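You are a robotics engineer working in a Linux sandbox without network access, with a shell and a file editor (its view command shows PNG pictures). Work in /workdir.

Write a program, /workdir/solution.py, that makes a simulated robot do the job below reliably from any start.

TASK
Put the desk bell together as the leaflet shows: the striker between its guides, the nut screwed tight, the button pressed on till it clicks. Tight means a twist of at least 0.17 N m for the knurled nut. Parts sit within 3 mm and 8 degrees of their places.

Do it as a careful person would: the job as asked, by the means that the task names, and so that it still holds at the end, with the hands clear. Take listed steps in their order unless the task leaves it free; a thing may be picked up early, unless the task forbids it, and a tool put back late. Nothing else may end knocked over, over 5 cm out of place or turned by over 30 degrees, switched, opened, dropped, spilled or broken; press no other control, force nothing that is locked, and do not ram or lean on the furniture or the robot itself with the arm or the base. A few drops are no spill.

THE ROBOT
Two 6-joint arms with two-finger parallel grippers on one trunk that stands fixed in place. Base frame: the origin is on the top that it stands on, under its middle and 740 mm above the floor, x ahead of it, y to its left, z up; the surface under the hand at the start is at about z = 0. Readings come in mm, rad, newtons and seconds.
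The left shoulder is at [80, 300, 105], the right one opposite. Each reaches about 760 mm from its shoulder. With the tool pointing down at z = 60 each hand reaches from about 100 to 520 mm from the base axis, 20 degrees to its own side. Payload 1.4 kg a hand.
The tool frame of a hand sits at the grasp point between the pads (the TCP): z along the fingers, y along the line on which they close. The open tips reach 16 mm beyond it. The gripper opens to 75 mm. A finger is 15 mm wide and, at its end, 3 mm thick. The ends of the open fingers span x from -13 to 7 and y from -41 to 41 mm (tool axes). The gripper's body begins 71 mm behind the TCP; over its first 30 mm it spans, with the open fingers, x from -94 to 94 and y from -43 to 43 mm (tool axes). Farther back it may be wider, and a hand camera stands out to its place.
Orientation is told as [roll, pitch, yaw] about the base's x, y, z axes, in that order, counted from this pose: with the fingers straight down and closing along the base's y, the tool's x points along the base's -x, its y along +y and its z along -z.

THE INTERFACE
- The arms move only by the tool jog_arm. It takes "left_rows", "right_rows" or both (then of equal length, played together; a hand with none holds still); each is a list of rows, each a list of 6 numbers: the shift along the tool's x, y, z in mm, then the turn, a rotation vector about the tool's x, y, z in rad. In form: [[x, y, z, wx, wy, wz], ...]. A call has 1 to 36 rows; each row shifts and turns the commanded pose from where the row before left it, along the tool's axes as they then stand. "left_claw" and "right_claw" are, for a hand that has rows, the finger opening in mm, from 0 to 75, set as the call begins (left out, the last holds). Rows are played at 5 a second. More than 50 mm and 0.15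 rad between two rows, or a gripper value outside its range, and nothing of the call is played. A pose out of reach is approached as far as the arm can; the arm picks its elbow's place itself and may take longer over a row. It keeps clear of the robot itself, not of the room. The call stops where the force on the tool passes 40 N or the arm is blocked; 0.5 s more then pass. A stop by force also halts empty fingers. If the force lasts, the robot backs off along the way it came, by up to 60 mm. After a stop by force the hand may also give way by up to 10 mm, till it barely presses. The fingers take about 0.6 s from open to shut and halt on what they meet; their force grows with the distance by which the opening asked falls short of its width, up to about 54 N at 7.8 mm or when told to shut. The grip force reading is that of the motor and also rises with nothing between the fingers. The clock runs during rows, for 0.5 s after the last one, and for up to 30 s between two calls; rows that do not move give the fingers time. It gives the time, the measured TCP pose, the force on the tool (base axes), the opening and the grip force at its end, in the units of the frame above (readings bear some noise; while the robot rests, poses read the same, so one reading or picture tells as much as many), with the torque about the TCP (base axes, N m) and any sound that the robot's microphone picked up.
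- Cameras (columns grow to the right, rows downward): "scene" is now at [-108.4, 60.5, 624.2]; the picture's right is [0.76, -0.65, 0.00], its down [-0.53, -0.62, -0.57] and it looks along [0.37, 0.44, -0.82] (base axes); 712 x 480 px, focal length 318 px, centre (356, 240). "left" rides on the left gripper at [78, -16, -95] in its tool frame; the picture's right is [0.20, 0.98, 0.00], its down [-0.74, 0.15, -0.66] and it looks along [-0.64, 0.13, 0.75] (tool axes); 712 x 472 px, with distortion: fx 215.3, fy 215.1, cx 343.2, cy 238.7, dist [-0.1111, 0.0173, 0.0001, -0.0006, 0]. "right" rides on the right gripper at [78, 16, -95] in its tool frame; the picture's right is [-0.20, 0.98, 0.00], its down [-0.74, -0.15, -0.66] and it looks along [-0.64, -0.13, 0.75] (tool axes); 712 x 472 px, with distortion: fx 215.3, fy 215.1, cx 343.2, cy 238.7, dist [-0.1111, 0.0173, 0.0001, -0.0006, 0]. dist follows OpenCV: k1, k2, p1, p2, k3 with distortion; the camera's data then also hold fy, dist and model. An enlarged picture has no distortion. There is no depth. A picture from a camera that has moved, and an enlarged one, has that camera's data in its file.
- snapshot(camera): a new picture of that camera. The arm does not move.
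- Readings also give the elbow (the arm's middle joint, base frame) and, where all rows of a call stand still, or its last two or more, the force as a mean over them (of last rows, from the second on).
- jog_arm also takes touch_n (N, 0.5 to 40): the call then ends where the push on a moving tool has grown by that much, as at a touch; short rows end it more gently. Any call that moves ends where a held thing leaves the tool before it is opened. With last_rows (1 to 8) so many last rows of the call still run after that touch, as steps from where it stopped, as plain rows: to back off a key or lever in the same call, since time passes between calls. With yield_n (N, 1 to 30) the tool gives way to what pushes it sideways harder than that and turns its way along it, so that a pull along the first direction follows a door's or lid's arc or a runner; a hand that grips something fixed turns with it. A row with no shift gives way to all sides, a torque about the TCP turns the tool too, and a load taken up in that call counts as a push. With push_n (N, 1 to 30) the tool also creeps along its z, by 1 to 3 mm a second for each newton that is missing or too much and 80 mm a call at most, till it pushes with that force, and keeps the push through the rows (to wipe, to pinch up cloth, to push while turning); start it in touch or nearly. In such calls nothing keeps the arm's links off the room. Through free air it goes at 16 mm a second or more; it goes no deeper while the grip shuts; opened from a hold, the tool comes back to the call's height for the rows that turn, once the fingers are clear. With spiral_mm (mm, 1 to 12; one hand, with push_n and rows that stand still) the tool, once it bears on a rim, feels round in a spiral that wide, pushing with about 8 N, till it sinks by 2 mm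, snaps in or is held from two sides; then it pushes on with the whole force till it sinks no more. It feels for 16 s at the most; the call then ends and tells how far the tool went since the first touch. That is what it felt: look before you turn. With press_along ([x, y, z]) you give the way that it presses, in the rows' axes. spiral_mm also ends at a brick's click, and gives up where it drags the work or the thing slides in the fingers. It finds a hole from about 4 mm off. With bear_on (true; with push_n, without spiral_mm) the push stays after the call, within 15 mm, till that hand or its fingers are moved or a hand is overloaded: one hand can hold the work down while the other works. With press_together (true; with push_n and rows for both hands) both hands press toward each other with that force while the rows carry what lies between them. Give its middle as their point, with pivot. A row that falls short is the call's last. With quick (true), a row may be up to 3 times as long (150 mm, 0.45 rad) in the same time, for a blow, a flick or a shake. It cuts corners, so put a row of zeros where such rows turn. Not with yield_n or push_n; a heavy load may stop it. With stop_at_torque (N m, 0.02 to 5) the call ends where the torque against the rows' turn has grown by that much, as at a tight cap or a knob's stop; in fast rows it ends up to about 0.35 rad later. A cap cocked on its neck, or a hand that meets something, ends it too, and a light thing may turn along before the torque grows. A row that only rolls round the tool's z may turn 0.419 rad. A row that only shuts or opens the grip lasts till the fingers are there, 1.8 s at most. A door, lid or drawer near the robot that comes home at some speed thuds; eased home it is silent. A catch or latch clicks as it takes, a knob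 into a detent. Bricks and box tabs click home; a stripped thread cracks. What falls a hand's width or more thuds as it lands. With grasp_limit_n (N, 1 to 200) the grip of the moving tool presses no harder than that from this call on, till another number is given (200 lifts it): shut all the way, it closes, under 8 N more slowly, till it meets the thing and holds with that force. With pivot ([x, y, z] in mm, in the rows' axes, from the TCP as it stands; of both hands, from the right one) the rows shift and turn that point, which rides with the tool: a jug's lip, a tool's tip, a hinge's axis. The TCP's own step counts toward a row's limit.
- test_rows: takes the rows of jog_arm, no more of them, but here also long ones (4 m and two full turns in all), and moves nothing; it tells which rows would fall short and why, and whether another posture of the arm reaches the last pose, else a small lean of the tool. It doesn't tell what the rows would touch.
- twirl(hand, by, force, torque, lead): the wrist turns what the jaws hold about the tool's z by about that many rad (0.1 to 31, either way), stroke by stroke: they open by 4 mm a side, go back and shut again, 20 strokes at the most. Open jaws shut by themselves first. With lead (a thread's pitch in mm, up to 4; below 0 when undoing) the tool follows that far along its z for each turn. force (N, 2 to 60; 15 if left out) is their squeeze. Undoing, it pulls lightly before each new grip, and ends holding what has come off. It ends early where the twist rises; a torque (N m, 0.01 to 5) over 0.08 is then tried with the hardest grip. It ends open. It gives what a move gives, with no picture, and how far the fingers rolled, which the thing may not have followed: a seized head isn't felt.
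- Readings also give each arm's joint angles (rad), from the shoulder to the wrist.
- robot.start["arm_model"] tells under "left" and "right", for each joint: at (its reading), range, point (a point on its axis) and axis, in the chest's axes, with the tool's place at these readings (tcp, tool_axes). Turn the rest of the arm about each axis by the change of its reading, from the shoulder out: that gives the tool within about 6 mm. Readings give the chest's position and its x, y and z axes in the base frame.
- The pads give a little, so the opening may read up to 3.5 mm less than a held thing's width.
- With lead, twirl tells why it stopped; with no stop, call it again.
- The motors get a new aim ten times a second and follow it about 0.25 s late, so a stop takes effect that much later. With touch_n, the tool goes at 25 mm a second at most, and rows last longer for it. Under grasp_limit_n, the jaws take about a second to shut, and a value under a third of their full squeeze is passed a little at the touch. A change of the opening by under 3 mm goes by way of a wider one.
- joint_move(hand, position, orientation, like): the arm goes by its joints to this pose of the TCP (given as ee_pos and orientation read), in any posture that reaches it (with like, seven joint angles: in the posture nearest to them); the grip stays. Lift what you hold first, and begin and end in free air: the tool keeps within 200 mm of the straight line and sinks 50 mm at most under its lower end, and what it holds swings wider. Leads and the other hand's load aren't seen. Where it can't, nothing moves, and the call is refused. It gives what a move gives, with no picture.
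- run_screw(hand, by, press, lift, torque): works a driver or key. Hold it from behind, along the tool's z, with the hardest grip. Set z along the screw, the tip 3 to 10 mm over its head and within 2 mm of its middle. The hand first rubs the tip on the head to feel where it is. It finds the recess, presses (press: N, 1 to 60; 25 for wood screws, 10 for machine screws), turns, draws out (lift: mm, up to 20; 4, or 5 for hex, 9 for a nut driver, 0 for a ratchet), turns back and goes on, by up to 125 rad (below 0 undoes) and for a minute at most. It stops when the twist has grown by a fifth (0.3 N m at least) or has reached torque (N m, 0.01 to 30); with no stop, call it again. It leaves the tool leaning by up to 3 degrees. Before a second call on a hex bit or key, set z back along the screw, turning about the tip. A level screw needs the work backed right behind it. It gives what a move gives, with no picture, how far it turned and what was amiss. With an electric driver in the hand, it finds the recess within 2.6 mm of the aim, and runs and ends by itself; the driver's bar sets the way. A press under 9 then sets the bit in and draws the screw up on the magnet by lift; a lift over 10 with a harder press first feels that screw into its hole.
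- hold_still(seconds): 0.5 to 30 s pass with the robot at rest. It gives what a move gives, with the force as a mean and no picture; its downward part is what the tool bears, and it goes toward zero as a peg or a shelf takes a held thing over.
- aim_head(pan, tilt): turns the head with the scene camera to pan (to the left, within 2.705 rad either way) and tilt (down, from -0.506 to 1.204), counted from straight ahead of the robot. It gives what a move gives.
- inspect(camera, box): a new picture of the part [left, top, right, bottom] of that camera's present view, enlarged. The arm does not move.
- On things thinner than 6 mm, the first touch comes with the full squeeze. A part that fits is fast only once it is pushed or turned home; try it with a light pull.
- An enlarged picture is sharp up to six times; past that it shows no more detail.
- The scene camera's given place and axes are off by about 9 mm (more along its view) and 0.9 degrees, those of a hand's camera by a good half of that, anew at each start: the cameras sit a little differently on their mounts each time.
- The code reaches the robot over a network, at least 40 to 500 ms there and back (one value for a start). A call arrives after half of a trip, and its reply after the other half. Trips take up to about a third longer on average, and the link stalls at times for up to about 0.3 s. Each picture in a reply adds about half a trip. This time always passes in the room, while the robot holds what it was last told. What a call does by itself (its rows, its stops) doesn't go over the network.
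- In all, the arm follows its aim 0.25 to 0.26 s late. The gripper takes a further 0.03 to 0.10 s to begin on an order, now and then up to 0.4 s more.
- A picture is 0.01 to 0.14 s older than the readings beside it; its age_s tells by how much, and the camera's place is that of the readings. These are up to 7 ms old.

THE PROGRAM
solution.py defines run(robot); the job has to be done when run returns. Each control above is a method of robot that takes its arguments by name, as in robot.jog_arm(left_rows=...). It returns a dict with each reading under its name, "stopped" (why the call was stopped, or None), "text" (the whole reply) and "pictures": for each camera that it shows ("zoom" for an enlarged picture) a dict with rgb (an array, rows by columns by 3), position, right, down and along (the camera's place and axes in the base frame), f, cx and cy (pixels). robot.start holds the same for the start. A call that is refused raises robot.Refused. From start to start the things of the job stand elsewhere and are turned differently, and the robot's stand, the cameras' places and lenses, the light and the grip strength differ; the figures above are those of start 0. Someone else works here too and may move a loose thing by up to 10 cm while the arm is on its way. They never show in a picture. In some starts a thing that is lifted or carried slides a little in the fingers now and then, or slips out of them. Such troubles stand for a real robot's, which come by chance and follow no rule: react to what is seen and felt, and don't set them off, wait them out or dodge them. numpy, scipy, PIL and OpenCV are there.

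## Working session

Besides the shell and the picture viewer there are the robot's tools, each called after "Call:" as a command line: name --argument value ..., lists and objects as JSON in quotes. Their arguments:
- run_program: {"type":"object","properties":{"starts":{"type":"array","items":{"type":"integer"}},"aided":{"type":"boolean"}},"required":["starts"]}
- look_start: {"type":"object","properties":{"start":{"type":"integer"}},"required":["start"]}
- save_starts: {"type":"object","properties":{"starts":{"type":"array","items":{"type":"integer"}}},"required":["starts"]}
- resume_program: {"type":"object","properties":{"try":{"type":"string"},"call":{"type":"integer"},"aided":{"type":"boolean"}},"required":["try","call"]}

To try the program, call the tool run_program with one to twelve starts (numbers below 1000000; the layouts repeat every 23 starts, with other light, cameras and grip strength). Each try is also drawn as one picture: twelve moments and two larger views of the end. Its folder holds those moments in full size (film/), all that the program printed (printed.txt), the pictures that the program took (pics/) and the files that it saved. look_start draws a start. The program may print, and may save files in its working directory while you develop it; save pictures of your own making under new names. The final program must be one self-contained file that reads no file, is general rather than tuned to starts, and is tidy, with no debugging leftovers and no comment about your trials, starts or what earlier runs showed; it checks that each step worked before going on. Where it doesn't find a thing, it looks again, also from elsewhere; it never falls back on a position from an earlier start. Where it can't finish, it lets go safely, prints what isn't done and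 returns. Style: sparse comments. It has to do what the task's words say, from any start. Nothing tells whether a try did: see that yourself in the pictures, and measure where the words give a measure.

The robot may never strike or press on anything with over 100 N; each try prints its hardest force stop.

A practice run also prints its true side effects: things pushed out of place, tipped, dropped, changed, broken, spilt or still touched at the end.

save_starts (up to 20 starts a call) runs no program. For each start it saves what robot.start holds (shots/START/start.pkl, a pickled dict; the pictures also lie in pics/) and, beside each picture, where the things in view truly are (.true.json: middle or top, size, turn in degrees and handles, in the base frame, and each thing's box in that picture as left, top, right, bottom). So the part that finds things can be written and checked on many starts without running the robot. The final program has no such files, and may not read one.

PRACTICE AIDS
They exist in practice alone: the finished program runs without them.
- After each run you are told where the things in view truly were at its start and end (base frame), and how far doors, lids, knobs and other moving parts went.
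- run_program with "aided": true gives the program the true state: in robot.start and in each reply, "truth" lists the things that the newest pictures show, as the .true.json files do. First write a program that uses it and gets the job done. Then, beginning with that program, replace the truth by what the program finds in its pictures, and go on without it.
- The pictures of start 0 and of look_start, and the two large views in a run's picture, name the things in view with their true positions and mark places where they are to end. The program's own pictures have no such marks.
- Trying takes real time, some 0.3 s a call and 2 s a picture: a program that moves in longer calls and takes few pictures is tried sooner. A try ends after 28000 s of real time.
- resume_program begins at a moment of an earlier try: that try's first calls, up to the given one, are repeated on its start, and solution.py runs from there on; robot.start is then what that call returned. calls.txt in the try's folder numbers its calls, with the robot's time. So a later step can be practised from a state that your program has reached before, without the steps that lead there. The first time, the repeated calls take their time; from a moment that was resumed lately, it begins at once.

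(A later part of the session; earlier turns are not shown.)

```bash
cd /workdir; cat > solution.py <<'E'
import numpy as np
from PIL import Image
def proj(p,X):
    d=np.array(X,float)-p['position']
    return np.array([p['cx']+p['f']*d@p['right']/(d@p['along']),p['cy']+p['f']*d@p['down']/(d@p['along'])])
def run(robot):
    print([a for a in dir(robot) if not a.startswith('_')])
    T={t['name']:t for t in robot.start['truth']}
    print(robot.start['truth'])
    r=robot.aim_head(pan=0.1,tilt=0.7)
    print(r['text']); print(r.keys(), r['pictures'].keys())
    r=robot.snapshot(camera='scene')
    print(r['text']); print(r.keys())
    p=r['pictures']['scene']
    c=proj(p,[560,111,133])
    print(c)
    r=robot.inspect(camera='scene',box=[int(c[0]-110),int(c[1]-80),int(c[0]+110),int(c[1]+80)])
    print(r['text'],{k:(v if k!='rgb' else v.shape) for k,v in r['pictures']['zoom'].items()})
    for dx in (-50,50):
      for dy in (-35,35):
        r=robot.inspect(camera='scene',box=[int(c[0]+dx-60),int(c[1]+dy-40),int(c[0]+dx+60),int(c[1]+dy+40)])
    print(r['text'],{k:(v if k!='rgb' else v.shape) for k,v in r['pictures']['zoom'].items()})
    for b in ([320,70,440,180],[450,70,540,140],[420,180,520,320]):
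        r=robot.inspect(camera='left',box=b)
        print(r['text'],{k:(v if k!='rgb' else v.shape) for k,v in r['pictures']['zoom'].items()})
E
```

```text
(no output)
```

Call:
run_program --starts '[0]' --aided true

```text
start 0: the program ran to its end; ended at 3 s after 10 calls; force stops 0; side effects: none; picture: runs/004_start0/film.png
truly, at the start (base frame, mm): bell foot middle [376.0, 316.0, 28.0], turned -31.0 degrees; bell striker middle [333.0, 417.0, 8.0], turned 178.0 degrees; bell spacer middle [422.0, 439.0, 11.0], turned 176.0 degrees; fibre washer middle [515.0, 464.0, 16.0], turned -131.0 degrees; bell gong middle [199.0, 180.0, 14.0], turned 120.0 degrees; bell plunger middle [581.0, 539.0, 36.0], turned -131.0 degrees; knurled nut middle [257.0, 392.0, 5.0], turned -163.0 degrees; bell button middle [155.0, 297.0, 6.0], turned 129.0 degrees; bell leaflet middle [563.0, 111.0, 133.0], turned -135.0 degrees; bell parts board middle [548.0, 502.0, 13.0], turned -131.0 degrees
truly, at the end (base frame, mm): bell foot middle [376.0, 316.0, 28.0], turned -31.0 degrees; bell striker middle [333.0, 417.0, 8.0], turned 178.0 degrees; bell spacer middle [422.0, 439.0, 11.0], turned 176.0 degrees; fibre washer middle [515.0, 464.0, 16.0], turned -131.0 degrees; bell gong middle [199.0, 180.0, 14.0], turned 120.0 degrees; bell plunger middle [581.0, 539.0, 36.0], turned -131.0 degrees; knurled nut middle [257.0, 392.0, 5.0], turned -163.0 degrees; bell button middle [155.0, 297.0, 6.0], turned 129.0 degrees; bell leaflet middle [563.0, 111.0, 133.0], turned -135.0 degrees; bell parts board middle [548.0, 502.0, 13.0], turned -131.0 degrees
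1.428, 1.55, 0.017]
left_elbow: [192.0, 298.2, 343.9]
right_ee_pos: [305.0, -248.3, 301.9]
right_orientation: [0.345, -0.997, -0.192]
right_wrist_force: [0.3, -0.1, 0.2]
right_ft_torque: [0.0, -0.01, 0.01]
right_grip_width: 75.1
right_gripper_force: 0.0
right_joint angles: [0.129, -0.648, 0.0, 1.84, 0.916, 1.497, 0.173]
right_elbow: [-77.9, -318.2, 315.9]
chest position: [-0.2, 0.1, 104.9]
chest axes: [[1.0, 0.0, 0.0], [0.0, 1.0, 0.0], [0.0, 0.0, 1.0]]
head pan, tilt: [0.098, 0.698]
dict_keys(['stopped', 'text', 'time', 'left_ee_pos', 'left_orientation', 'left_wrist_force', 'left_ft_torque', 'left_grip_width', 'left_gripper_force', 'left_joint angles', 'left_elbow', 'right_ee_pos', 'right_orientation', 'right_wrist_force', 'right_ft_torque', 'right_grip_width', 'right_gripper_force', 'right_joint angles', 'right_elbow', 'chest position', 'chest axes', 'head pan, tilt', 'truth', 'pictures']) dict_keys([])
taken
dict_keys(['stopped', 'text', 'taken', 'truth', 'pictures'])
[340.44464281 234.93480529]
3.00 times; it has an f, cx and cy of its own {'position': array([-65.6,   9.3, 647. ]), 'right': array([ 0.0979, -0.9952,  0.    ]), 'down': array([-0.6398, -0.063 , -0.7659]), 'along': array([ 0.7623,  0.075 , -0.6429]), 'f': 953.0, 'cx': 404.0, 'cy': 258.0, 'age_s': 0.046, 'rgb': (480, 712, 3)}
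5.93 times; it has an f, cx and cy of its own {'position': array([-65.6,   9.3, 647. ]), 'right': array([ 0.0979, -0.9952,  0.    ]), 'down': array([-0.6398, -0.063 , -0.7659]), 'along': array([ 0.7623,  0.075 , -0.6429]), 'f': 1884.8, 'cx': 154.3, 'cy': 67.9, 'age_s': 0.05, 'rgb': (480, 712, 3)}
3.73 times; it has an f, cx and cy of its own {'position': array([321.8, 278. , 224.2]), 'right': array([-0.2057,  0.9783, -0.0226]), 'down': array([0.7355, 0.1697, 0.656 ]), 'along': array([ 0.6456,  0.1183, -0.7544]), 'f': 803.3, 'cx': 202.7, 'cy': 695.7, 'age_s': 0.048, 'rgb': (475, 712, 3)}
4.95 times; it has an f, cx and cy of its own {'position': array([321.8, 278. , 224.2]), 'right': array([-0.2057,  0.9783, -0.0226]), 'down': array([0.7355, 0.1697, 0.656 ]), 'along': array([ 0.6456,  0.1183, -0.7544]), 'f': 1066.3, 'cx': -501.6, 'cy': 991.3, 'age_s': 0.049, 'rgb': (475, 712, 3)}
3.08 times; it has an f, cx and cy of its own {'position': array([321.8, 278. , 224.2]), 'right': array([-0.2057,  0.9783, -0.0226]), 'down': array([0.7355, 0.1697, 0.656 ]), 'along': array([ 0.6456,  0.1183, -0.7544]), 'f': 662.8, 'cx': -64.8, 'cy': 198.0, 'age_s': 0.049, 'rgb': (475, 712, 3)}
```

```bash
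cd /workdir; ls -R runs/004_start0; cat runs/004_start0/calls.txt; head -c 1500 runs/004_start0/printed.txt
```

```text
runs/004_start0:
calls.txt
film
film.png
pics
printed.txt
solution.py

runs/004_start0/film:
00_0s.png
01_0s.png
02_0s.png
03_2s.png
04_2s.png
05_2s.png
06_2s.png
07_2s.png
08_2s.png
09_3s.png
10_3s.png
11_3s.png

runs/004_start0/pics:
000_left.json
000_left.png
000_right.json
000_right.png
000_scene.json
000_scene.png
002_scene.json
002_scene.png
003_zoom.json
003_zoom.png
004_zoom.json
004_zoom.png
005_zoom.json
005_zoom.png
006_zoom.json
006_zoom.png
007_zoom.json
007_zoom.png
008_zoom.json
008_zoom.png
009_zoom.json
009_zoom.png
010_zoom.json
010_zoom.png
1 1.6 s aim_head
2 1.7 s snapshot
3 1.9 s inspect
4 2.1 s inspect
5 2.3 s inspect
6 2.5 s inspect
7 2.7 s inspect
8 2.9 s inspect
9 3.1 s inspect
10 3.3 s inspect
['Refused', 'start']
[{'name': 'bell foot', 'centre': [376.0, 316.0, 28.0], 'size': [84.0, 84.0, 55.0], 'yaw': -31.0, 'tilt': 0, 'foot_top_z': [0.0, 55.0]}, {'name': 'bell striker', 'centre': [333.0, 417.0, 8.0], 'size': [33.0, 17.0, 15.0], 'yaw': 178.0, 'tilt': 0, 'foot_top_z': [0.0, 15.0]}, {'name': 'bell spacer', 'centre': [422.0, 439.0, 11.0], 'size': [17.0, 16.0, 22.0], 'yaw': 176.0, 'tilt': 0, 'foot_top_z': [0.0, 22.0]}, {'name': 'fibre washer', 'centre': [515.0, 464.0, 16.0], 'size': [22.0, 21.0, 4.0], 'yaw': -131.0, 'tilt': 0, 'foot_top_z': [14.0, 18.0]}, {'name': 'bell gong', 'centre': [199.0, 180.0, 14.0], 'size': [58.0, 58.0, 28.0], 'yaw': 120.0, 'tilt': 0, 'foot_top_z': [0.0, 28.0]}, {'name': 'bell plunger', 'centre': [581.0, 539.0, 36.0], 'size': [9.0, 9.0, 55.0], 'yaw': -131.0, 'tilt': 2, 'foot_top_z': [8.0, 63.0]}, {'name': 'knurled nut', 'centre': [257.0, 392.0, 5.0], 'size': [25.0, 24.0, 10.0], 'yaw': -163.0, 'tilt': 0,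 'foot_top_z': [0.0, 10.0]}, {'name': 'bell button', 'centre': [155.0, 297.0, 6.0], 'size': [16.0, 16.0, 12.0], 'yaw': 129.0, 'tilt': 0, 'foot_top_z': [0.0, 12.0]}, {'name': 'bell leaflet', 'centre': [563.0, 111.0, 133.0], 'size': [420.0, 193.0, 265.0], 'yaw': -135.0, 'tilt': 0, 'foot_top_z': [0.0, 265.0]}, {'name': 'bell parts board', 'centre': [548.0, 502.0, 13.0], 'size': [150.0, 60.0, 26.0], 'yaw': -131.0, 'tilt': 0, 'foot_top_z': [0.0, 26.0]}]
time: 1.6
left_ee_pos: [399.9, 291.9, 129.2]
left_orientation: [-0.021, -0.003, 0.005]
left_wrist
```

View /workdir/runs/004_start0/pics/003_zoom.png

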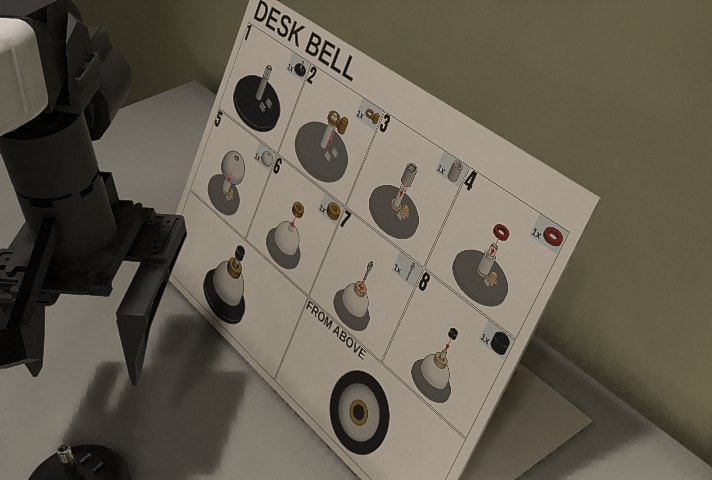

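View /workdir/runs/004_start0/film.png

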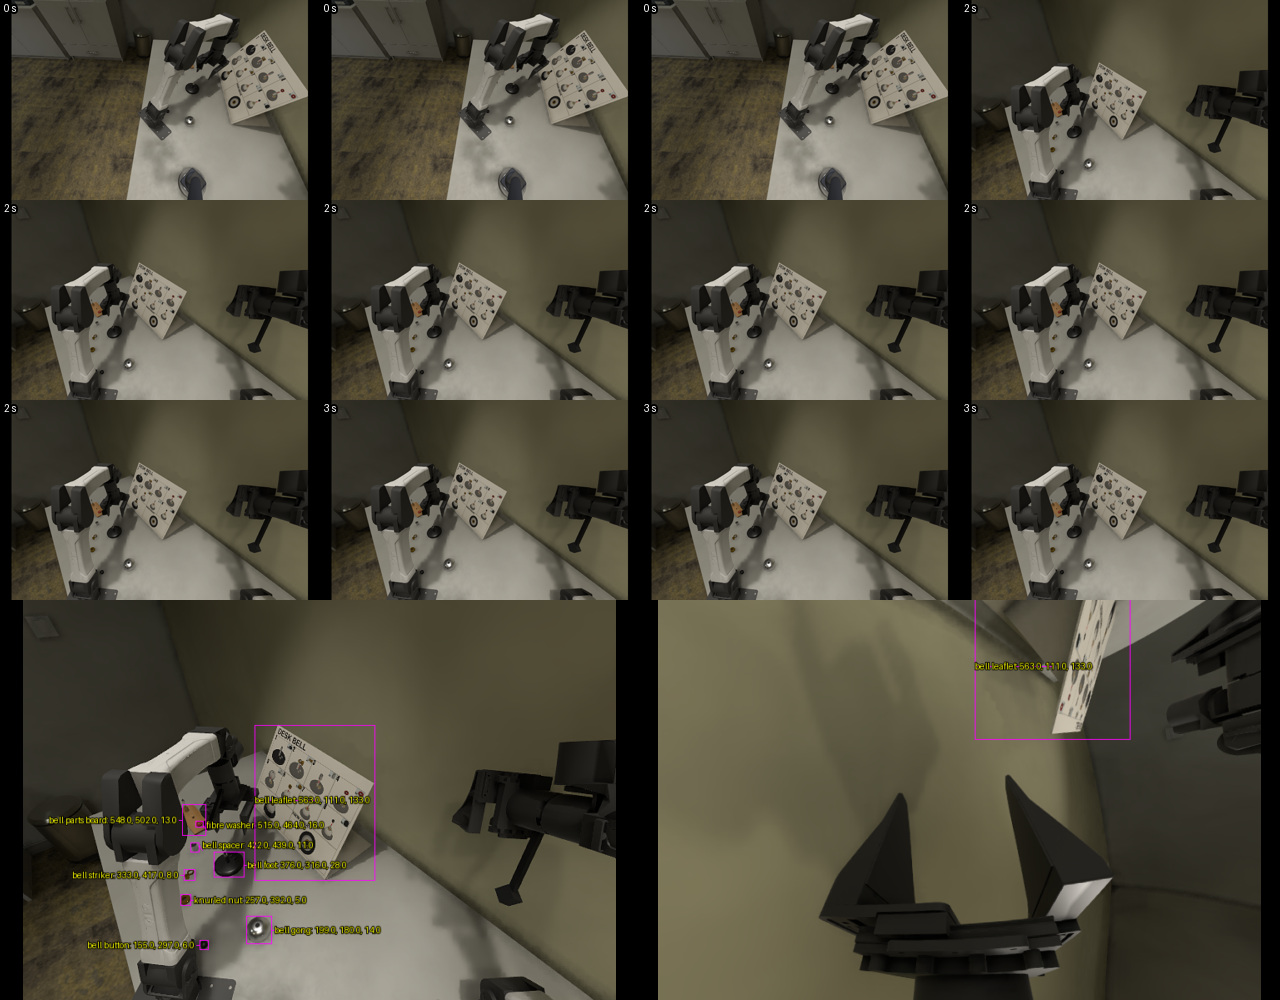

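```bash
cd /workdir; cat > mont.py <<'E'
import sys,cv2,numpy as np
# usage: mont.py out cols scale files...
out,cols,sc=sys.argv[1],int(sys.argv[2]),float(sys.argv[3])
ims=[]
for f in sys.argv[4:]:
    im=cv2.imread(f)
    im=cv2.resize(im,None,fx=sc,fy=sc,interpolation=cv2.INTER_AREA if sc<1 else cv2.INTER_CUBIC)
    cv2.putText(im,'/'.join(f.split('/')[-3:]).replace('/pics','')[:-4],(3,12),0,0.4,(0,255,255),1)
    ims.append(im)
h=max(i.shape[0] for i in ims);w=max(i.shape[1] for i in ims)
rows=(len(ims)+cols-1)//cols
M=np.zeros((rows*h,cols*w,3),np.uint8)
for k,i in enumerate(ims): M[k//cols*h:k//cols*h+i.shape[0],k%cols*w:k%cols*w+i.shape[1]]=i
cv2.imwrite(out,M)
E
mkdir -p tmp; python3 mont.py tmp/m.png 2 1 runs/004_start0/pics/00[4657]_zoom.png;  python3 mont.py tmp/m2.png 2 1 runs/004_start0/pics/00[89]_zoom.png runs/004_start0/pics/010_zoom.png
```

```text
(no output)
```

View /workdir/tmp/m.png

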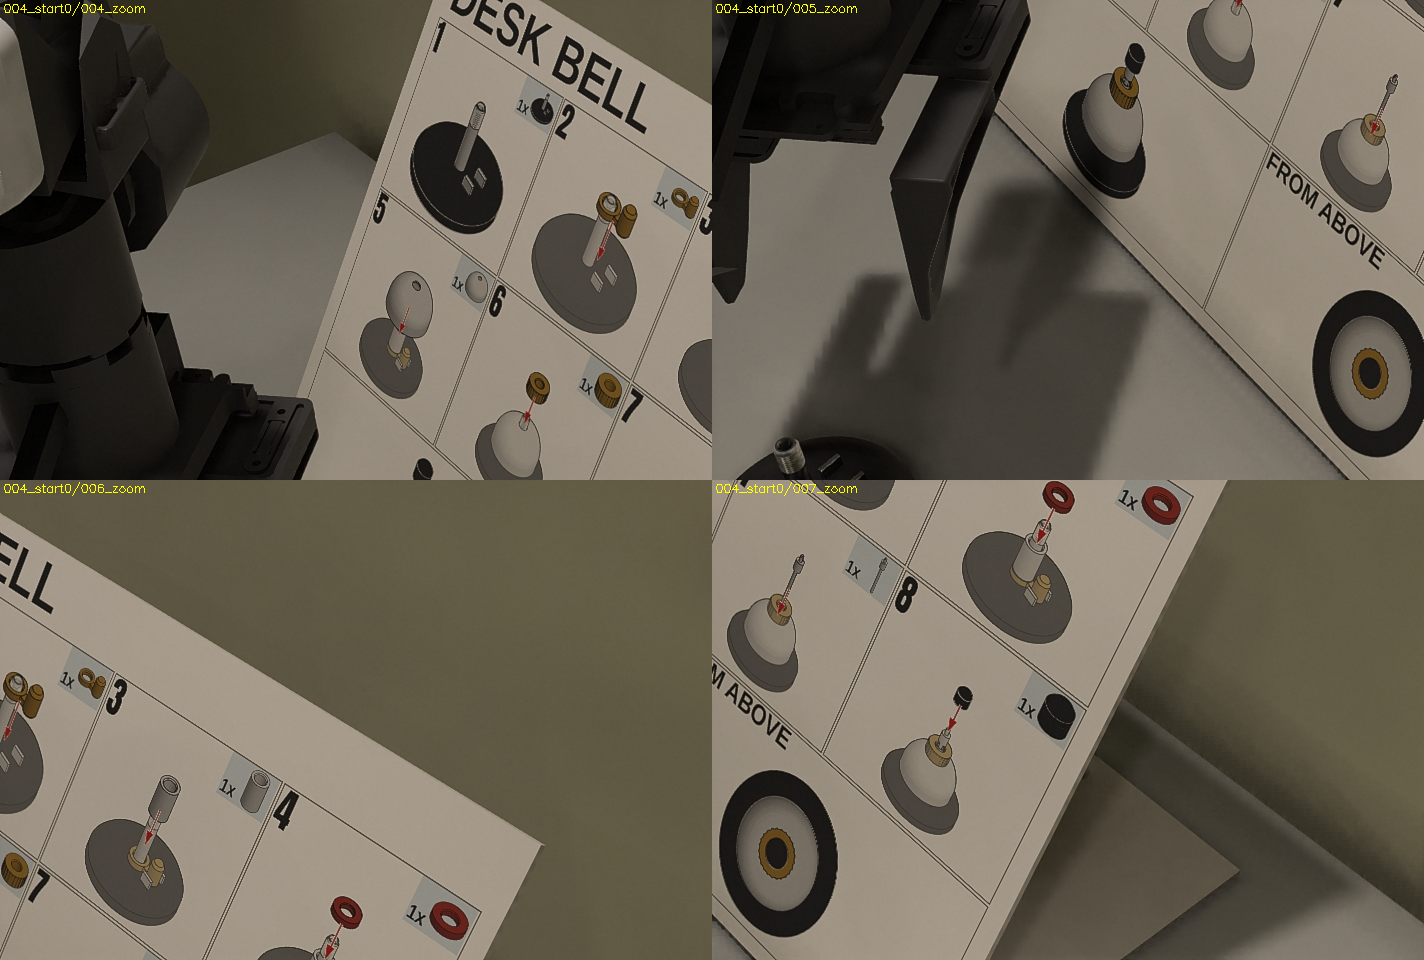

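View /workdir/tmp/m2.png

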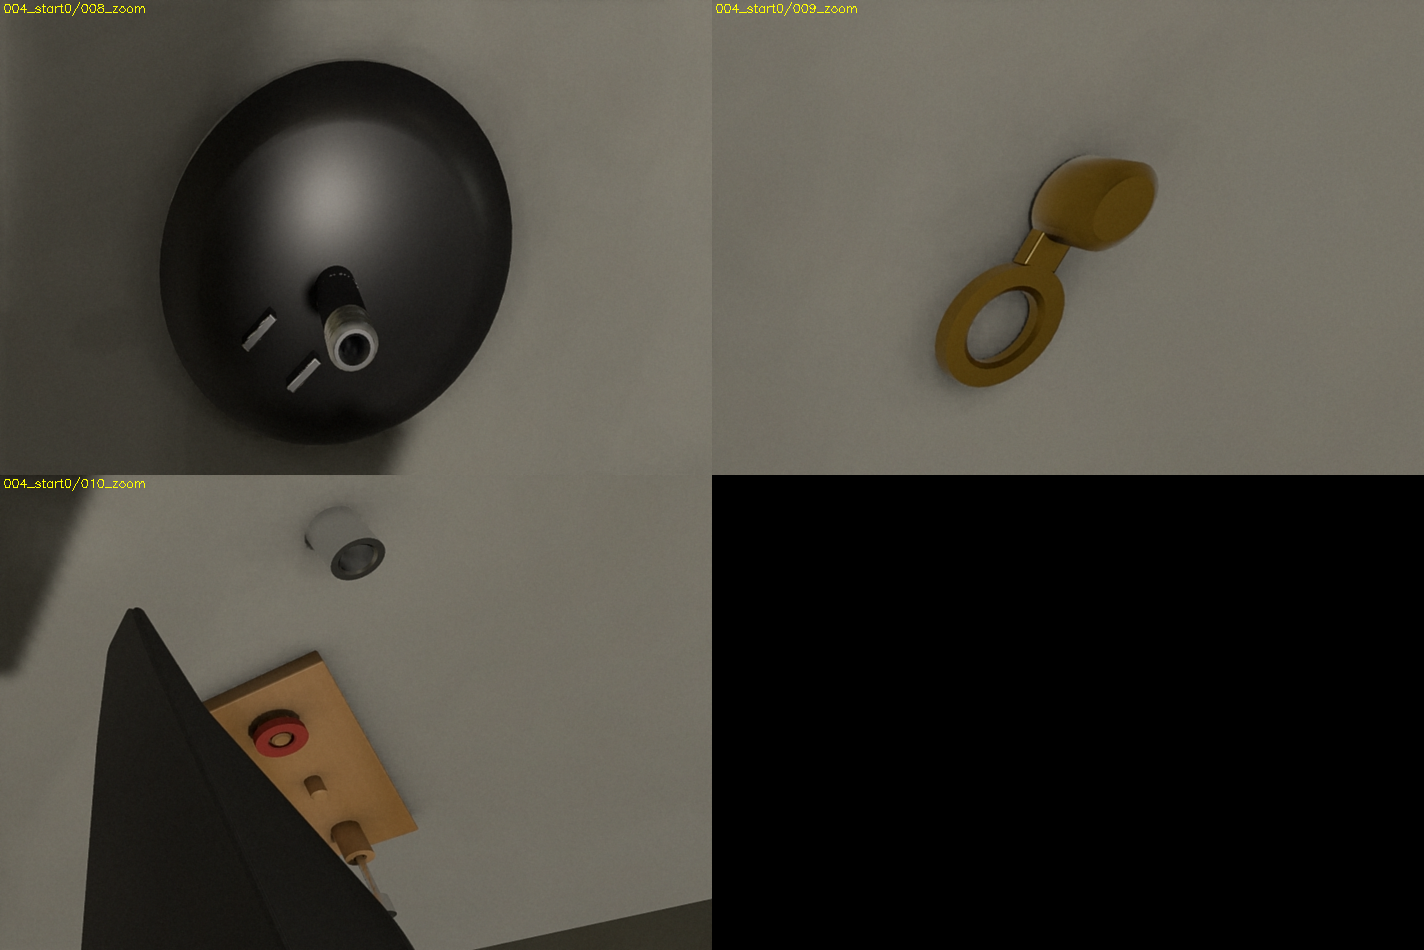

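```bash
cd /workdir; cat > solution.py <<'E'
import numpy as np, pickle, time
from scipy.spatial.transform import Rotation as Rot
def run(robot):
    log=[]
    def show(tag,r):
        log.append((tag,{k:v for k,v in r.items() if k!='pictures'}))
        print(tag,r.get('time'),r['left_ee_pos'],r['left_orientation'],r['left_wrist_force'],r['left_ft_torque'],r['left_grip_width'],r['left_gripper_force'],r['left_joint angles'],r['stopped'],list(r['pictures']), round(time.time()-t0,1))
    t0=time.time()
    show('start',robot.start)
    z=[0]*6
    r=robot.jog_arm(left_rows=[z]); show('zero',r); print(r['text'])
    r=robot.jog_arm(left_rows=[z]); show('zero',r)
    for ax in range(3):
        for d in (10,1,1,1,1,-1,-1,-1,-1,-1,-1,-1,-1,-6):
            row=list(z); row[ax]=d
            r=robot.jog_arm(left_rows=[row]); show(f'ax{ax} {d}',r)
    r=robot.hold_still(seconds=2); show('hold',r); print(r['text'])
    r=robot.jog_arm(left_rows=[z,z,z],left_claw=0); show('shut',r); print(r['text'])
    r=robot.inspect(camera='left',box=[280,140,400,260])
    r=robot.snapshot(camera='left')
    r=robot.jog_arm(left_rows=[z,z,z],left_claw=20); show('20',r)
    r=robot.inspect(camera='left',box=[280,140,400,260])
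    r=robot.test_rows(left_rows=[[-500,0,0,0,0,0]]); print(r)
E
```

```text
(no output)
```

Call:
run_program --starts '[0]'

```text
start 0: the program ran to its end; ended at 43 s after 51 calls; force stops 0; side effects: none; picture: runs/005_start0/film.png
truly, at the start (base frame, mm): bell foot middle [376.0, 316.0, 28.0], turned -31.0 degrees; bell striker middle [333.0, 417.0, 8.0], turned 178.0 degrees; bell spacer middle [422.0, 439.0, 11.0], turned 176.0 degrees; fibre washer middle [515.0, 464.0, 16.0], turned -131.0 degrees; bell gong middle [199.0, 180.0, 14.0], turned 120.0 degrees; bell plunger middle [581.0, 539.0, 36.0], turned -131.0 degrees; knurled nut middle [257.0, 392.0, 5.0], turned -163.0 degrees; bell button middle [155.0, 297.0, 6.0], turned 129.0 degrees; bell leaflet middle [563.0, 111.0, 133.0], turned -135.0 degrees; bell parts board middle [548.0, 502.0, 13.0], turned -131.0 degrees
truly, at the end (base frame, mm): bell foot middle [376.0, 316.0, 28.0], turned -31.0 degrees; bell striker middle [333.0, 417.0, 8.0], turned 178.0 degrees; bell spacer middle [422.0, 439.0, 11.0], turned 176.0 degrees; fibre washer middle [515.0, 464.0, 16.0], turned -131.0 degrees; bell gong middle [199.0, 180.0, 14.0], turned 120.0 degrees; bell plunger middle [581.0, 539.0, 36.0], turned -131.0 degrees; knurled nut middle [257.0, 392.0, 5.0], turned -163.0 degrees; bell button middle [155.0, 297.0, 6.0], turned 129.0 degrees; bell leaflet middle [563.0, 111.0, 133.0], turned -135.0 degrees; bell parts board middle [548.0, 502.0, 13.0], turned -131.0 degrees
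0.03, -0.14, -0.09] 75.1 0.1 [0.005, 0.419, 0.0, 1.293, 1.405, 1.55, 0.005] None [] 33.8
time: 39.6
left_ee_pos: [400.1, 294.6, 129.6]
left_orientation: [-0.021, -0.023, 0.0]
left_wrist_force: [-5.1, 1.1, -3.0]
left_mean force: [-5.11, 0.6, -2.61]
left_ft_torque: [-0.03, -0.14, -0.09]
left_grip_width: 75.1
left_gripper_force: 0.1
left_joint angles: [0.005, 0.419, 0.0, 1.293, 1.405, 1.55, 0.005]
left_elbow: [188.0, 299.1, 346.0]
right_ee_pos: [305.0, -248.2, 301.8]
right_orientation: [0.346, -0.995, -0.192]
right_wrist_force: [0.3, 0.6, 0.7]
right_mean force: [-0.16, -0.03, 0.17]
right_ft_torque: [0.0, -0.01, 0.02]
right_grip_width: 75.1
right_gripper_force: 0.0
right_joint angles: [0.129, -0.646, 0.0, 1.84, 0.916, 1.497, 0.173]
right_elbow: [-77.9, -318.2, 315.9]
chest position: [-0.2, 0.1, 104.9]
chest axes: [[1.0, 0.0, 0.0], [0.0, 1.0, 0.0], [0.0, 0.0, 1.0]]
head pan, tilt: [0.866, 0.958]
shut 41.2 [400.3, 294.5, 129.7] [-0.019, -0.024, 0.002] [-5.6, 1.1, -2.8] [-0.02, -0.06, -0.03] 0.0 39.5 [0.005, 0.419, 0.0, 1.293, 1.405, 1.552, 0.007] None [] 35.1
time: 41.2
left_ee_pos: [400.3, 294.5, 129.7]
left_orientation: [-0.019, -0.024, 0.002]
left_wrist_force: [-5.6, 1.1, -2.8]
left_mean force: [-5.05, 0.86, -2.77]
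left_ft_torque: [-0.02, -0.06, -0.03]
left_grip_width: 0.0
left_gripper_force: 39.5
left_joint angles: [0.005, 0.419, 0.0, 1.293, 1.405, 1.552, 0.007]
left_elbow: [188.0, 299.1, 346.0]
right_ee_pos: [305.0, -248.2, 301.8]
right_orientation: [0.346, -0.995, -0.19]
right_wrist_force: [-0.6, -0.4, -0.1]
right_mean force: [-0.12, 0.0, -0.18]
right_ft_torque: [0.03, -0.02, -0.03]
right_grip_width: 75.1
right_gripper_force: 0.1
right_joint angles: [0.129, -0.646, 0.0, 1.84, 0.916, 1.497, 0.173]
right_elbow: [-77.9, -318.2, 315.9]
left joints allow a turn about the tool's z of: [2.094, -2.094]
chest position: [-0.2, 0.1, 104.9]
chest axes: [[1.0, 0.0, 0.0], [0.0, 1.0, 0.0], [0.0, 0.0, 1.0]]
head pan, tilt: [0.866, 0.958]
20 43.1 [399.7, 294.3, 131.2] [-0.021, -0.021, 0.002] [-6.1, 0.9, -3.6] [0.03, -0.07, -0.03] 20.1 0.1 [0.005, 0.421, 0.0, 1.286, 1.414, 1.55, 0.007] None [] 37.6
{'stopped': None, 'text': 'left hand would fall short: row 1 (row 1: joint 4 at its end (1 is at the shoulder); short by 458.0 mm and 0.0 rad; no clear posture reaches the last pose from here)', 'left hand would fall short': 'row 1 (row 1: joint 4 at its end (1 is at the shoulder); short by 458.0 mm and 0.0 rad; no clear posture reaches the last pose from here)', 'pictures': {}}
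```

```bash
cd /workdir; grep -E '^(start|zero|ax|hold|shut|20)' runs/005_start0/printed.txt; sed -n 3,24p runs/005_start0/printed.txt | grep -v right_; ls runs/005_start0/pics;  python3 mont.py tmp/m.png 2 1 runs/005_start0/pics/04*.png runs/005_start0/pics/05*.png
```

```text
start 0.0 [399.8, 292.2, 129.2] [-0.019, -0.003, 0.005] [-1.2, 0.1, -0.7] [-0.01, 0.01, 0.01] 75.1 0.2 [0.01, 0.438, 0.0, 1.271, 1.428, 1.552, 0.017] None ['scene', 'right', 'left'] 0.0
zero 0.8 [399.9, 291.9, 129.2] [-0.021, -0.003, 0.005] [-0.9, 0.2, -0.3] [0.0, 0.0, 0.04] 75.1 0.1 [0.012, 0.438, 0.0, 1.271, 1.428, 1.55, 0.017] None [] 0.7
zero 1.6 [399.9, 291.9, 129.2] [-0.021, -0.003, 0.005] [-0.1, -0.5, 0.2] [-0.01, 0.03, 0.02] 75.1 0.1 [0.012, 0.438, 0.0, 1.271, 1.428, 1.55, 0.017] None [] 1.4
ax0 10 2.5 [391.2, 291.9, 121.4] [-0.019, 0.033, 0.005] [6.8, 0.5, 1.3] [0.04, 0.08, 0.01] 75.1 0.0 [0.012, 0.436, 0.0, 1.312, 1.426, 1.55, 0.017] None [] 2.0
ax0 1 3.3 [390.4, 292.1, 122.7] [-0.019, 0.03, 0.005] [5.4, -0.2, 1.7] [0.01, 0.05, -0.01] 75.1 0.0 [0.01, 0.429, 0.0, 1.318, 1.426, 1.55, 0.016] None [] 2.9
ax0 1 4.2 [387.6, 292.0, 122.5] [-0.02, 0.035, 0.005] [5.8, -0.5, 1.7] [-0.02, 0.03, 0.01] 75.1 0.1 [0.012, 0.422, 0.0, 1.328, 1.426, 1.55, 0.017] None [] 3.4
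ax0 1 5.0 [386.0, 292.1, 122.7] [-0.02, 0.035, 0.005] [5.4, -0.6, 2.1] [-0.02, 0.08, -0.01] 75.1 0.0 [0.012, 0.415, 0.0, 1.337, 1.424, 1.55, 0.017] None [] 4.1
ax0 1 5.8 [384.5, 292.2, 123.1] [-0.02, 0.035, 0.005] [5.9, -0.6, 2.1] [-0.02, 0.05, 0.0] 75.1 0.0 [0.012, 0.41, 0.0, 1.346, 1.422, 1.55, 0.017] None [] 4.6
ax0 -1 6.7 [384.5, 292.3, 123.2] [-0.02, 0.035, 0.005] [4.0, 1.0, 0.7] [0.0, 0.05, -0.02] 75.1 0.1 [0.012, 0.408, 0.0, 1.346, 1.422, 1.55, 0.017] None [] 5.4
ax0 -1 7.5 [384.5, 292.4, 123.2] [-0.02, 0.035, 0.005] [2.4, -0.5, 0.5] [0.03, 0.12, -0.03] 75.1 0.1 [0.012, 0.41, 0.0, 1.344, 1.422, 1.55, 0.016] None [] 6.1
ax0 -1 8.3 [384.5, 292.5, 123.2] [-0.02, 0.035, 0.005] [0.1, -0.4, -0.9] [-0.01, 0.07, 0.01] 75.1 0.0 [0.01, 0.41, 0.0, 1.344, 1.422, 1.55, 0.016] None [] 7.1
ax0 -1 9.2 [384.6, 292.3, 123.3] [-0.02, 0.035, 0.005] [-0.8, -0.2, -2.5] [0.0, 0.06, -0.01] 75.1 0.1 [0.012, 0.41, 0.0, 1.344, 1.422, 1.55, 0.017] None [] 8.0
ax0 -1 10.0 [384.7, 292.3, 123.3] [-0.02, 0.035, 0.005] [-0.7, 0.1, -0.3] [0.01, 0.04, 0.0] 75.1 0.0 [0.012, 0.41, 0.0, 1.344, 1.422, 1.55, 0.017] None [] 8.7
ax0 -1 10.8 [384.7, 292.5, 123.4] [-0.02, 0.035, 0.005] [-1.7, 0.8, -1.2] [0.0, 0.03, 0.01] 75.1 0.0 [0.01, 0.41, 0.0, 1.344, 1.422, 1.55, 0.016] None [] 9.3
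ax0 -1 11.7 [385.3, 292.1, 123.8] [-0.019, 0.031, 0.005] [-3.0, -1.0, -1.6] [0.0, 0.01, -0.01] 75.1 0.1 [0.012, 0.41, 0.0, 1.34, 1.422, 1.55, 0.017] None [] 9.9
ax0 -1 12.5 [387.0, 292.5, 124.8] [-0.019, 0.026, 0.005] [-2.6, -0.2, -2.9] [0.0, 0.0, -0.01] 75.1 0.1 [0.01, 0.41, 0.0, 1.333, 1.422, 1.55, 0.016] None [] 10.7
ax0 -6 13.3 [395.6, 292.3, 132.7] [-0.021, -0.012, 0.007] [-5.9, -1.1, -2.3] [0.0, -0.04, 0.03] 75.1 0.1 [0.01, 0.412, 0.0, 1.293, 1.424, 1.55, 0.016] None [] 11.4
ax1 10 14.2 [396.3, 300.2, 132.0] [-0.019, -0.011, 0.014] [-6.2, -0.8, -4.2] [-0.04, -0.03, 0.04] 75.1 0.0 [-0.01, 0.415, 0.0, 1.29, 1.424, 1.552, 0.003] None [] 12.1
ax1 1 15.0 [396.5, 300.7, 132.0] [-0.019, -0.012, 0.009] [-5.1, -1.1, -1.3] [0.01, -0.03, 0.08] 75.1 0.2 [-0.012, 0.417, 0.0, 1.29, 1.424, 1.552, -0.003] None [] 12.8
ax1 1 15.8 [396.5, 301.0, 132.3] [-0.019, -0.012, 0.009] [-5.6, -0.6, -2.2] [0.03, -0.01, 0.06] 75.1 0.0 [-0.012, 0.417, 0.0, 1.29, 1.424, 1.552, -0.003] None [] 13.4
ax1 1 16.7 [396.8, 302.7, 132.2] [-0.019, -0.012, 0.011] [-4.9, -0.8, -3.0] [0.01, -0.02, 0.0] 75.1 0.1 [-0.017, 0.417, 0.0, 1.29, 1.424, 1.552, -0.007] None [] 14.3
ax1 1 17.5 [396.8, 302.8, 132.2] [-0.019, -0.012, 0.011] [-5.8, -0.7, -2.5] [0.01, -0.02, 0.06] 75.1 0.1 [-0.017, 0.417, 0.0, 1.288, 1.424, 1.552, -0.007] None [] 15.0
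ax1 -1 18.4 [396.9, 302.9, 132.2] [-0.019, -0.012, 0.011] [-4.8, -1.3, -2.9] [0.01, -0.02, 0.04] 75.1 0.1 [-0.017, 0.417, 0.0, 1.288, 1.424, 1.552, -0.007] None [] 16.1
ax1 -1 19.3 [397.1, 302.8, 132.2] [-0.019, -0.012, 0.011] [-3.9, -0.7, -0.7] [-0.01, -0.01, 0.05] 75.1 0.0 [-0.017, 0.417, 0.0, 1.288, 1.424, 1.552, -0.007] None [] 16.7
ax1 -1 20.1 [397.1, 302.5, 132.2] [-0.019, -0.014, 0.009] [-3.9, -0.2, -1.7] [0.0, 0.01, 0.02] 75.1 0.0 [-0.016, 0.417, 0.0, 1.288, 1.424, 1.552, -0.007] None [] 17.4
ax1 -1 20.9 [397.2, 302.3, 132.2] [-0.019, -0.014, 0.009] [-4.3, -0.2, -1.3] [0.0, -0.02, 0.01] 75.1 0.1 [-0.016, 0.417, 0.0, 1.288, 1.424, 1.552, -0.007] None [] 18.1
ax1 -1 21.8 [397.0, 301.9, 132.3] [-0.019, -0.014, 0.007] [-4.3, -0.8, -0.1] [0.0, 0.02, 0.02] 75.1 0.0 [-0.014, 0.417, 0.0, 1.288, 1.422, 1.552, -0.007] None [] 18.7
ax1 -1 22.6 [397.0, 301.6, 132.3] [-0.019, -0.014, 0.007] [-3.6, 0.3, -0.7] [-0.01, 0.01, 0.0] 75.1 0.0 [-0.014, 0.417, 0.0, 1.288, 1.422, 1.552, -0.007] None [] 19.4
ax1 -1 23.4 [396.9, 301.1, 132.3] [-0.019, -0.014, 0.005] [-3.2, 0.1, -1.2] [0.03, -0.02, 0.02] 75.1 0.0 [-0.012, 0.417, 0.0, 1.288, 1.422, 1.552, -0.007] None [] 20.5
ax1 -1 24.3 [396.9, 301.1, 132.3] [-0.019, -0.014, 0.005] [-3.8, 0.2, -0.8] [0.02, 0.02, 0.0] 75.1 0.1 [-0.012, 0.417, 0.0, 1.288, 1.422, 1.552, -0.007] None [] 21.4
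ax1 -6 25.1 [397.1, 296.0, 132.2] [-0.021, -0.012, 0.0] [-6.1, 0.8, -2.1] [-0.01, -0.05, -0.1] 75.1 0.0 [0.002, 0.417, 0.0, 1.286, 1.424, 1.55, 0.002] None [] 22.1
ax2 10 26.1 [398.2, 295.3, 129.5] [-0.021, -0.018, 0.002] [0.4, 1.5, 1.4] [0.03, 0.06, -0.06] 75.1 0.1 [0.003, 0.417, 0.0, 1.299, 1.408, 1.55, 0.005] None [] 23.0
ax2 1 27.0 [398.0, 295.5, 128.5] [-0.021, -0.016, 0.002] [-0.2, 0.1, 1.4] [-0.01, 0.12, -0.02] 75.1 0.0 [0.003, 0.417, 0.0, 1.302, 1.405, 1.55, 0.005] None [] 23.7
ax2 1 27.8 [397.3, 295.2, 125.9] [-0.021, -0.012, 0.002] [2.0, 0.6, 1.7] [0.02, 0.07, -0.06] 75.1 0.0 [0.003, 0.417, 0.0, 1.312, 1.398, 1.55, 0.005] None [] 24.5
ax2 1 28.6 [397.4, 295.1, 125.5] [-0.021, -0.012, 0.002] [0.3, 1.1, 1.8] [0.01, 0.05, -0.05] 75.1 0.1 [0.003, 0.417, 0.0, 1.314, 1.396, 1.55, 0.005] None [] 25.5
ax2 1 29.5 [397.3, 295.2, 123.9] [-0.021, -0.011, 0.002] [0.9, 0.7, 0.7] [-0.03, 0.07, -0.05] 75.1 0.0 [0.003, 0.417, 0.0, 1.321, 1.393, 1.55, 0.005] None [] 26.0
ax2 -1 30.3 [397.4, 295.2, 123.8] [-0.021, -0.011, 0.002] [0.6, -0.4, 1.8] [-0.02, 0.07, -0.03] 75.1 0.1 [0.003, 0.417, 0.0, 1.321, 1.391, 1.55, 0.005] None [] 26.7
ax2 -1 31.1 [397.3, 295.1, 123.7] [-0.021, -0.011, 0.002] [-1.2, -0.1, 1.7] [-0.01, 0.07, -0.02] 75.1 0.0 [0.003, 0.417, 0.0, 1.321, 1.391, 1.55, 0.005] None [] 27.5
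ax2 -1 32.0 [397.3, 295.1, 123.7] [-0.021, -0.011, 0.002] [-2.2, -0.1, 0.1] [0.0, 0.04, -0.05] 75.1 0.0 [0.003, 0.419, 0.0, 1.321, 1.393, 1.55, 0.005] None [] 28.1
ax2 -1 32.8 [397.3, 295.1, 123.7] [-0.021, -0.011, 0.002] [-0.8, 1.0, 0.0] [0.03, 0.02, -0.02] 75.1 0.2 [0.003, 0.419, 0.0, 1.321, 1.393, 1.55, 0.005] None [] 28.8
ax2 -1 33.6 [397.2, 295.1, 123.7] [-0.021, -0.011, 0.002] [-2.4, 0.1, -0.4] [0.02, 0.05, -0.04] 75.1 0.1 [0.003, 0.419, 0.0, 1.321, 1.393, 1.55, 0.005] None [] 29.5
ax2 -1 34.5 [397.2, 295.0, 123.7] [-0.021, -0.009, 0.002] [-4.0, 0.9, -1.4] [-0.01, 0.02, -0.03] 75.1 0.1 [0.003, 0.419, 0.0, 1.319, 1.393, 1.55, 0.005] None [] 30.4
ax2 -1 35.3 [397.1, 294.9, 123.9] [-0.021, -0.009, 0.002] [-5.2, 1.1, -3.3] [0.01, 0.0, -0.05] 75.1 0.0 [0.005, 0.419, 0.0, 1.319, 1.395, 1.55, 0.005] None [] 31.1
ax2 -1 36.1 [397.2, 294.9, 123.9] [-0.021, -0.009, 0.0] [-5.4, 0.6, -2.5] [-0.03, -0.05, -0.06] 75.1 0.0 [0.005, 0.419, 0.0, 1.319, 1.395, 1.55, 0.005] None [] 31.6
ax2 -6 37.0 [400.5, 294.8, 129.4] [-0.021, -0.024, 0.0] [-5.1, 0.4, -2.5] [0.02, -0.1, -0.08] 75.1 0.1 [0.005, 0.419, 0.0, 1.295, 1.403, 1.55, 0.005] None [] 32.2
hold 39.6 [400.1, 294.6, 129.6] [-0.021, -0.023, 0.0] [-5.1, 1.1, -3.0] [-0.03, -0.14, -0.09] 75.1 0.1 [0.005, 0.419, 0.0, 1.293, 1.405, 1.55, 0.005] None [] 33.8
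shut 41.2 [400.3, 294.5, 129.7] [-0.019, -0.024, 0.002] [-5.6, 1.1, -2.8] [-0.02, -0.06, -0.03] 0.0 39.5 [0.005, 0.419, 0.0, 1.293, 1.405, 1.552, 0.007] None [] 35.1
20 43.1 [399.7, 294.3, 131.2] [-0.021, -0.021, 0.002] [-6.1, 0.9, -3.6] [0.03, -0.07, -0.03] 20.1 0.1 [0.005, 0.421, 0.0, 1.286, 1.414, 1.55, 0.007] None [] 37.6
time: 0.8
left_ee_pos: [399.9, 291.9, 129.2]
left_orientation: [-0.021, -0.003, 0.005]
left_wrist_force: [-0.9, 0.2, -0.3]
left_mean force: [0.14, -0.19, -0.37]
left_ft_torque: [0.0, 0.0, 0.04]
left_grip_width: 75.1
left_gripper_force: 0.1
left_joint angles: [0.012, 0.438, 0.0, 1.271, 1.428, 1.55, 0.017]
left_elbow: [192.1, 298.0, 344.0]
left joints allow a turn about the tool's z of: [2.094, -2.094]
chest position: [-0.2, 0.1, 104.9]
chest axes: [[1.0, 0.0, 0.0], [0.0, 1.0, 0.0], [0.0, 0.0, 1.0]]
000_left.json
000_left.png
000_right.json
000_right.png
000_scene.json
000_scene.png
054_zoom.json
054_zoom.png
055_left.json
055_left.png
057_zoom.json
057_zoom.png[ WARN:0@0.010] global loadsave.cpp:275 findDecoder imread_('runs/005_start0/pics/04*.png'): can't open/read file: check file path/integrity
Traceback (most recent call last):
  File "/workdir/mont.py", line 7, in <module>
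    im=cv2.resize(im,None,fx=sc,fy=sc,interpolation=cv2.INTER_AREA if sc<1 else cv2.INTER_CUBIC)
cv2.error: OpenCV(4.12.0) /io/opencv/modules/imgproc/src/resize.cpp:4208: error: (-215:Assertion failed) !ssize.empty() in function 'resize'
```

View /workdir/tmp/m.png

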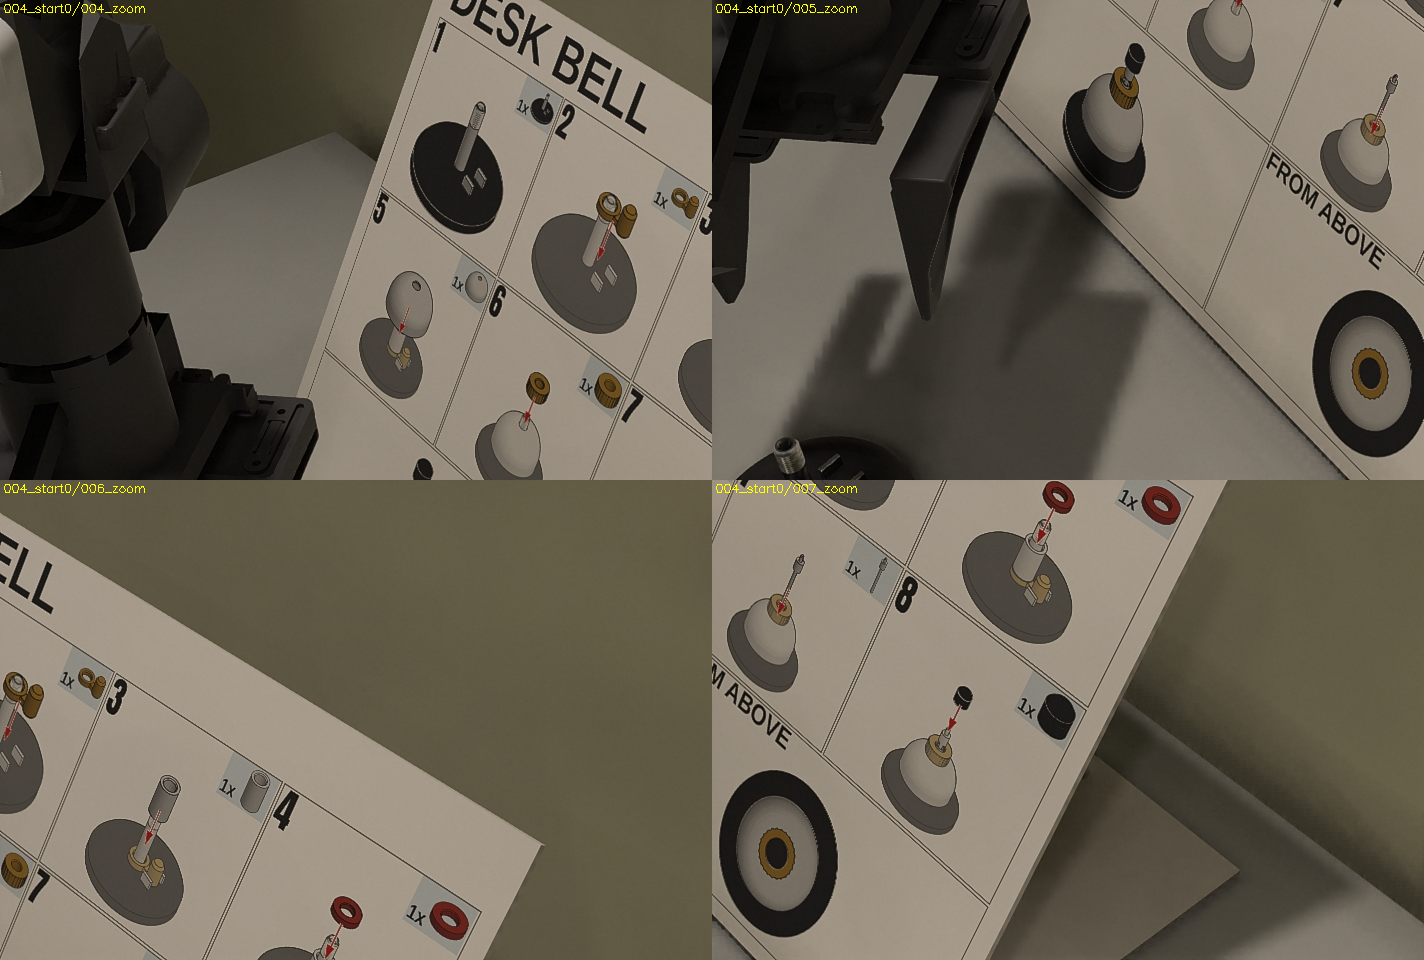

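```bash
cd /workdir; python3 mont.py tmp/m.png 2 1 runs/005_start0/pics/05*.png
cat > kin.py <<'E'
import numpy as np
import cv2
from scipy.spatial.transform import Rotation as Rot

DOWN = np.diag([-1.0, 1.0, -1.0])
LIVE = [0, 1, 3, 4, 5, 6]


def rot(v):
    return cv2.Rodrigues(np.asarray(v, float).reshape(3, 1))[0]


def rotvec(R):
    return Rot.from_matrix(R).as_rotvec()


def pose(R, p):
    T = np.eye(4)
    T[:3, :3], T[:3, 3] = R, p
    return T


def inv(T):
    return pose(T[:3, :3].T, -T[:3, :3].T @ T[:3, 3])


def unit(v):
    v = np.asarray(v, float)
    return v / np.linalg.norm(v)


def read_pose(r):
    return pose(Rot.from_euler('xyz', r['left_orientation']).as_matrix() @ DOWN, r['left_ee_pos'])


class Chain:
    def __init__(self, start):
        m = start['arm_model']['left']
        C, c = np.array(start['chest axes'], float).T, np.array(start['chest position'], float)
        self.q0 = np.array(m['at'])[LIVE]
        self.lo, self.hi = np.array(m['range'])[LIVE].T
        self.axes = np.array([unit(C @ m['axis'][j]) for j in LIVE])
        self.points = np.array([C @ m['point'][j] + c for j in LIVE])
        self.T0 = pose(Rot.from_matrix(C @ np.array(m['tool_axes']).T).as_matrix(), C @ m['tcp'] + c)

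    def frames(self, q):
        R, p = np.eye(3), np.zeros(3)
        axes, points = [], []
        for a, o, d in zip(self.axes, self.points, q - self.q0):
            axes.append(R @ a)
            points.append(R @ o + p)
            S = rot(a * d)
            R, p = R @ S, p + R @ (o - S @ o)
        return pose(R, p) @ self.T0, np.array(axes), np.array(points)

    def fk(self, q):
        return self.frames(q)[0]

    def jac(self, q):
        T, axes, points = self.frames(q)
        return T, np.vstack([np.cross(axes, T[:3, 3] - points).T, axes.T])

    def ik(self, T, q):
        q = np.array(q, float)
        w = np.array([1, 1, 1, 200, 200, 200.0])
        for _ in range(40):
            A, J = self.jac(q)
            e = np.r_[T[:3, 3] - A[:3, 3], rotvec(T[:3, :3] @ A[:3, :3].T)] * w
            if np.abs(e).max() < 0.003:
                return q
            J = J * w[:, None]
            d = np.linalg.solve(J.T @ J + 1.0 * np.eye(6), J.T @ e)
            q += d * min(1.0, 0.4 / np.abs(d).max())
        return None
E
cat > exp.py <<'E'
import pickle
def run(robot):
    ch=Chain(robot.start)
    log=[]
    st={'T':read_pose(robot.start)}
    st['q']=ch.ik(st['T'],ch.q0)
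    def go(q,tag,n=None):
        q0=st['q']; T1=ch.fk(q)
        n=n or int(max(1,np.ceil(np.linalg.norm(T1[:3,3]-st['T'][:3,3])/30),np.ceil(np.abs(q-q0).max()/0.08)))
        rows=[]
        for k in range(1,n+1):
            T=ch.fk(q0+(q-q0)*k/n); D=inv(st['T'])@T
            rows.append([float(x) for x in np.r_[D[:3,3],rotvec(D[:3,:3])]]); st['T']=T
        st['q']=q
        r=robot.jog_arm(left_rows=rows)
        log.append((tag,q.copy(),{k:v for k,v in r.items() if k!='pictures'}))
        if r['stopped']: print(r['text'])
        return r
    rng=np.random.default_rng(0)
    def P(x,y,z,yaw,tilt):
        return pose(rot([0,0,yaw])@rot([0,-tilt,0])@DOWN,[x,y,z])
    go(ch.ik(P(350,350,140,0,0.1),st['q']),'big')
    for T in [P(350,400,130,0.3,0),P(200,450,130,0.9,0),P(520,560,150,0.5,0.6)]:
        qa=ch.ik(T,st['q']); print(qa)
        go(qa,'big')
        step=np.array([.004,.004,.004,.006,.006,.006])
        for s in [1]*12+[-1]*24+[1]*12:
            go(st['q']+s*step,'ramp')
        for k in range(40):
            go(qa+rng.uniform(-1,1,6)*step*10,'rand')
    pickle.dump((robot.start['arm_model'],log),open('log.pkl','wb'))
E
cat kin.py exp.py > solution.py
```

```text
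(no output)
```

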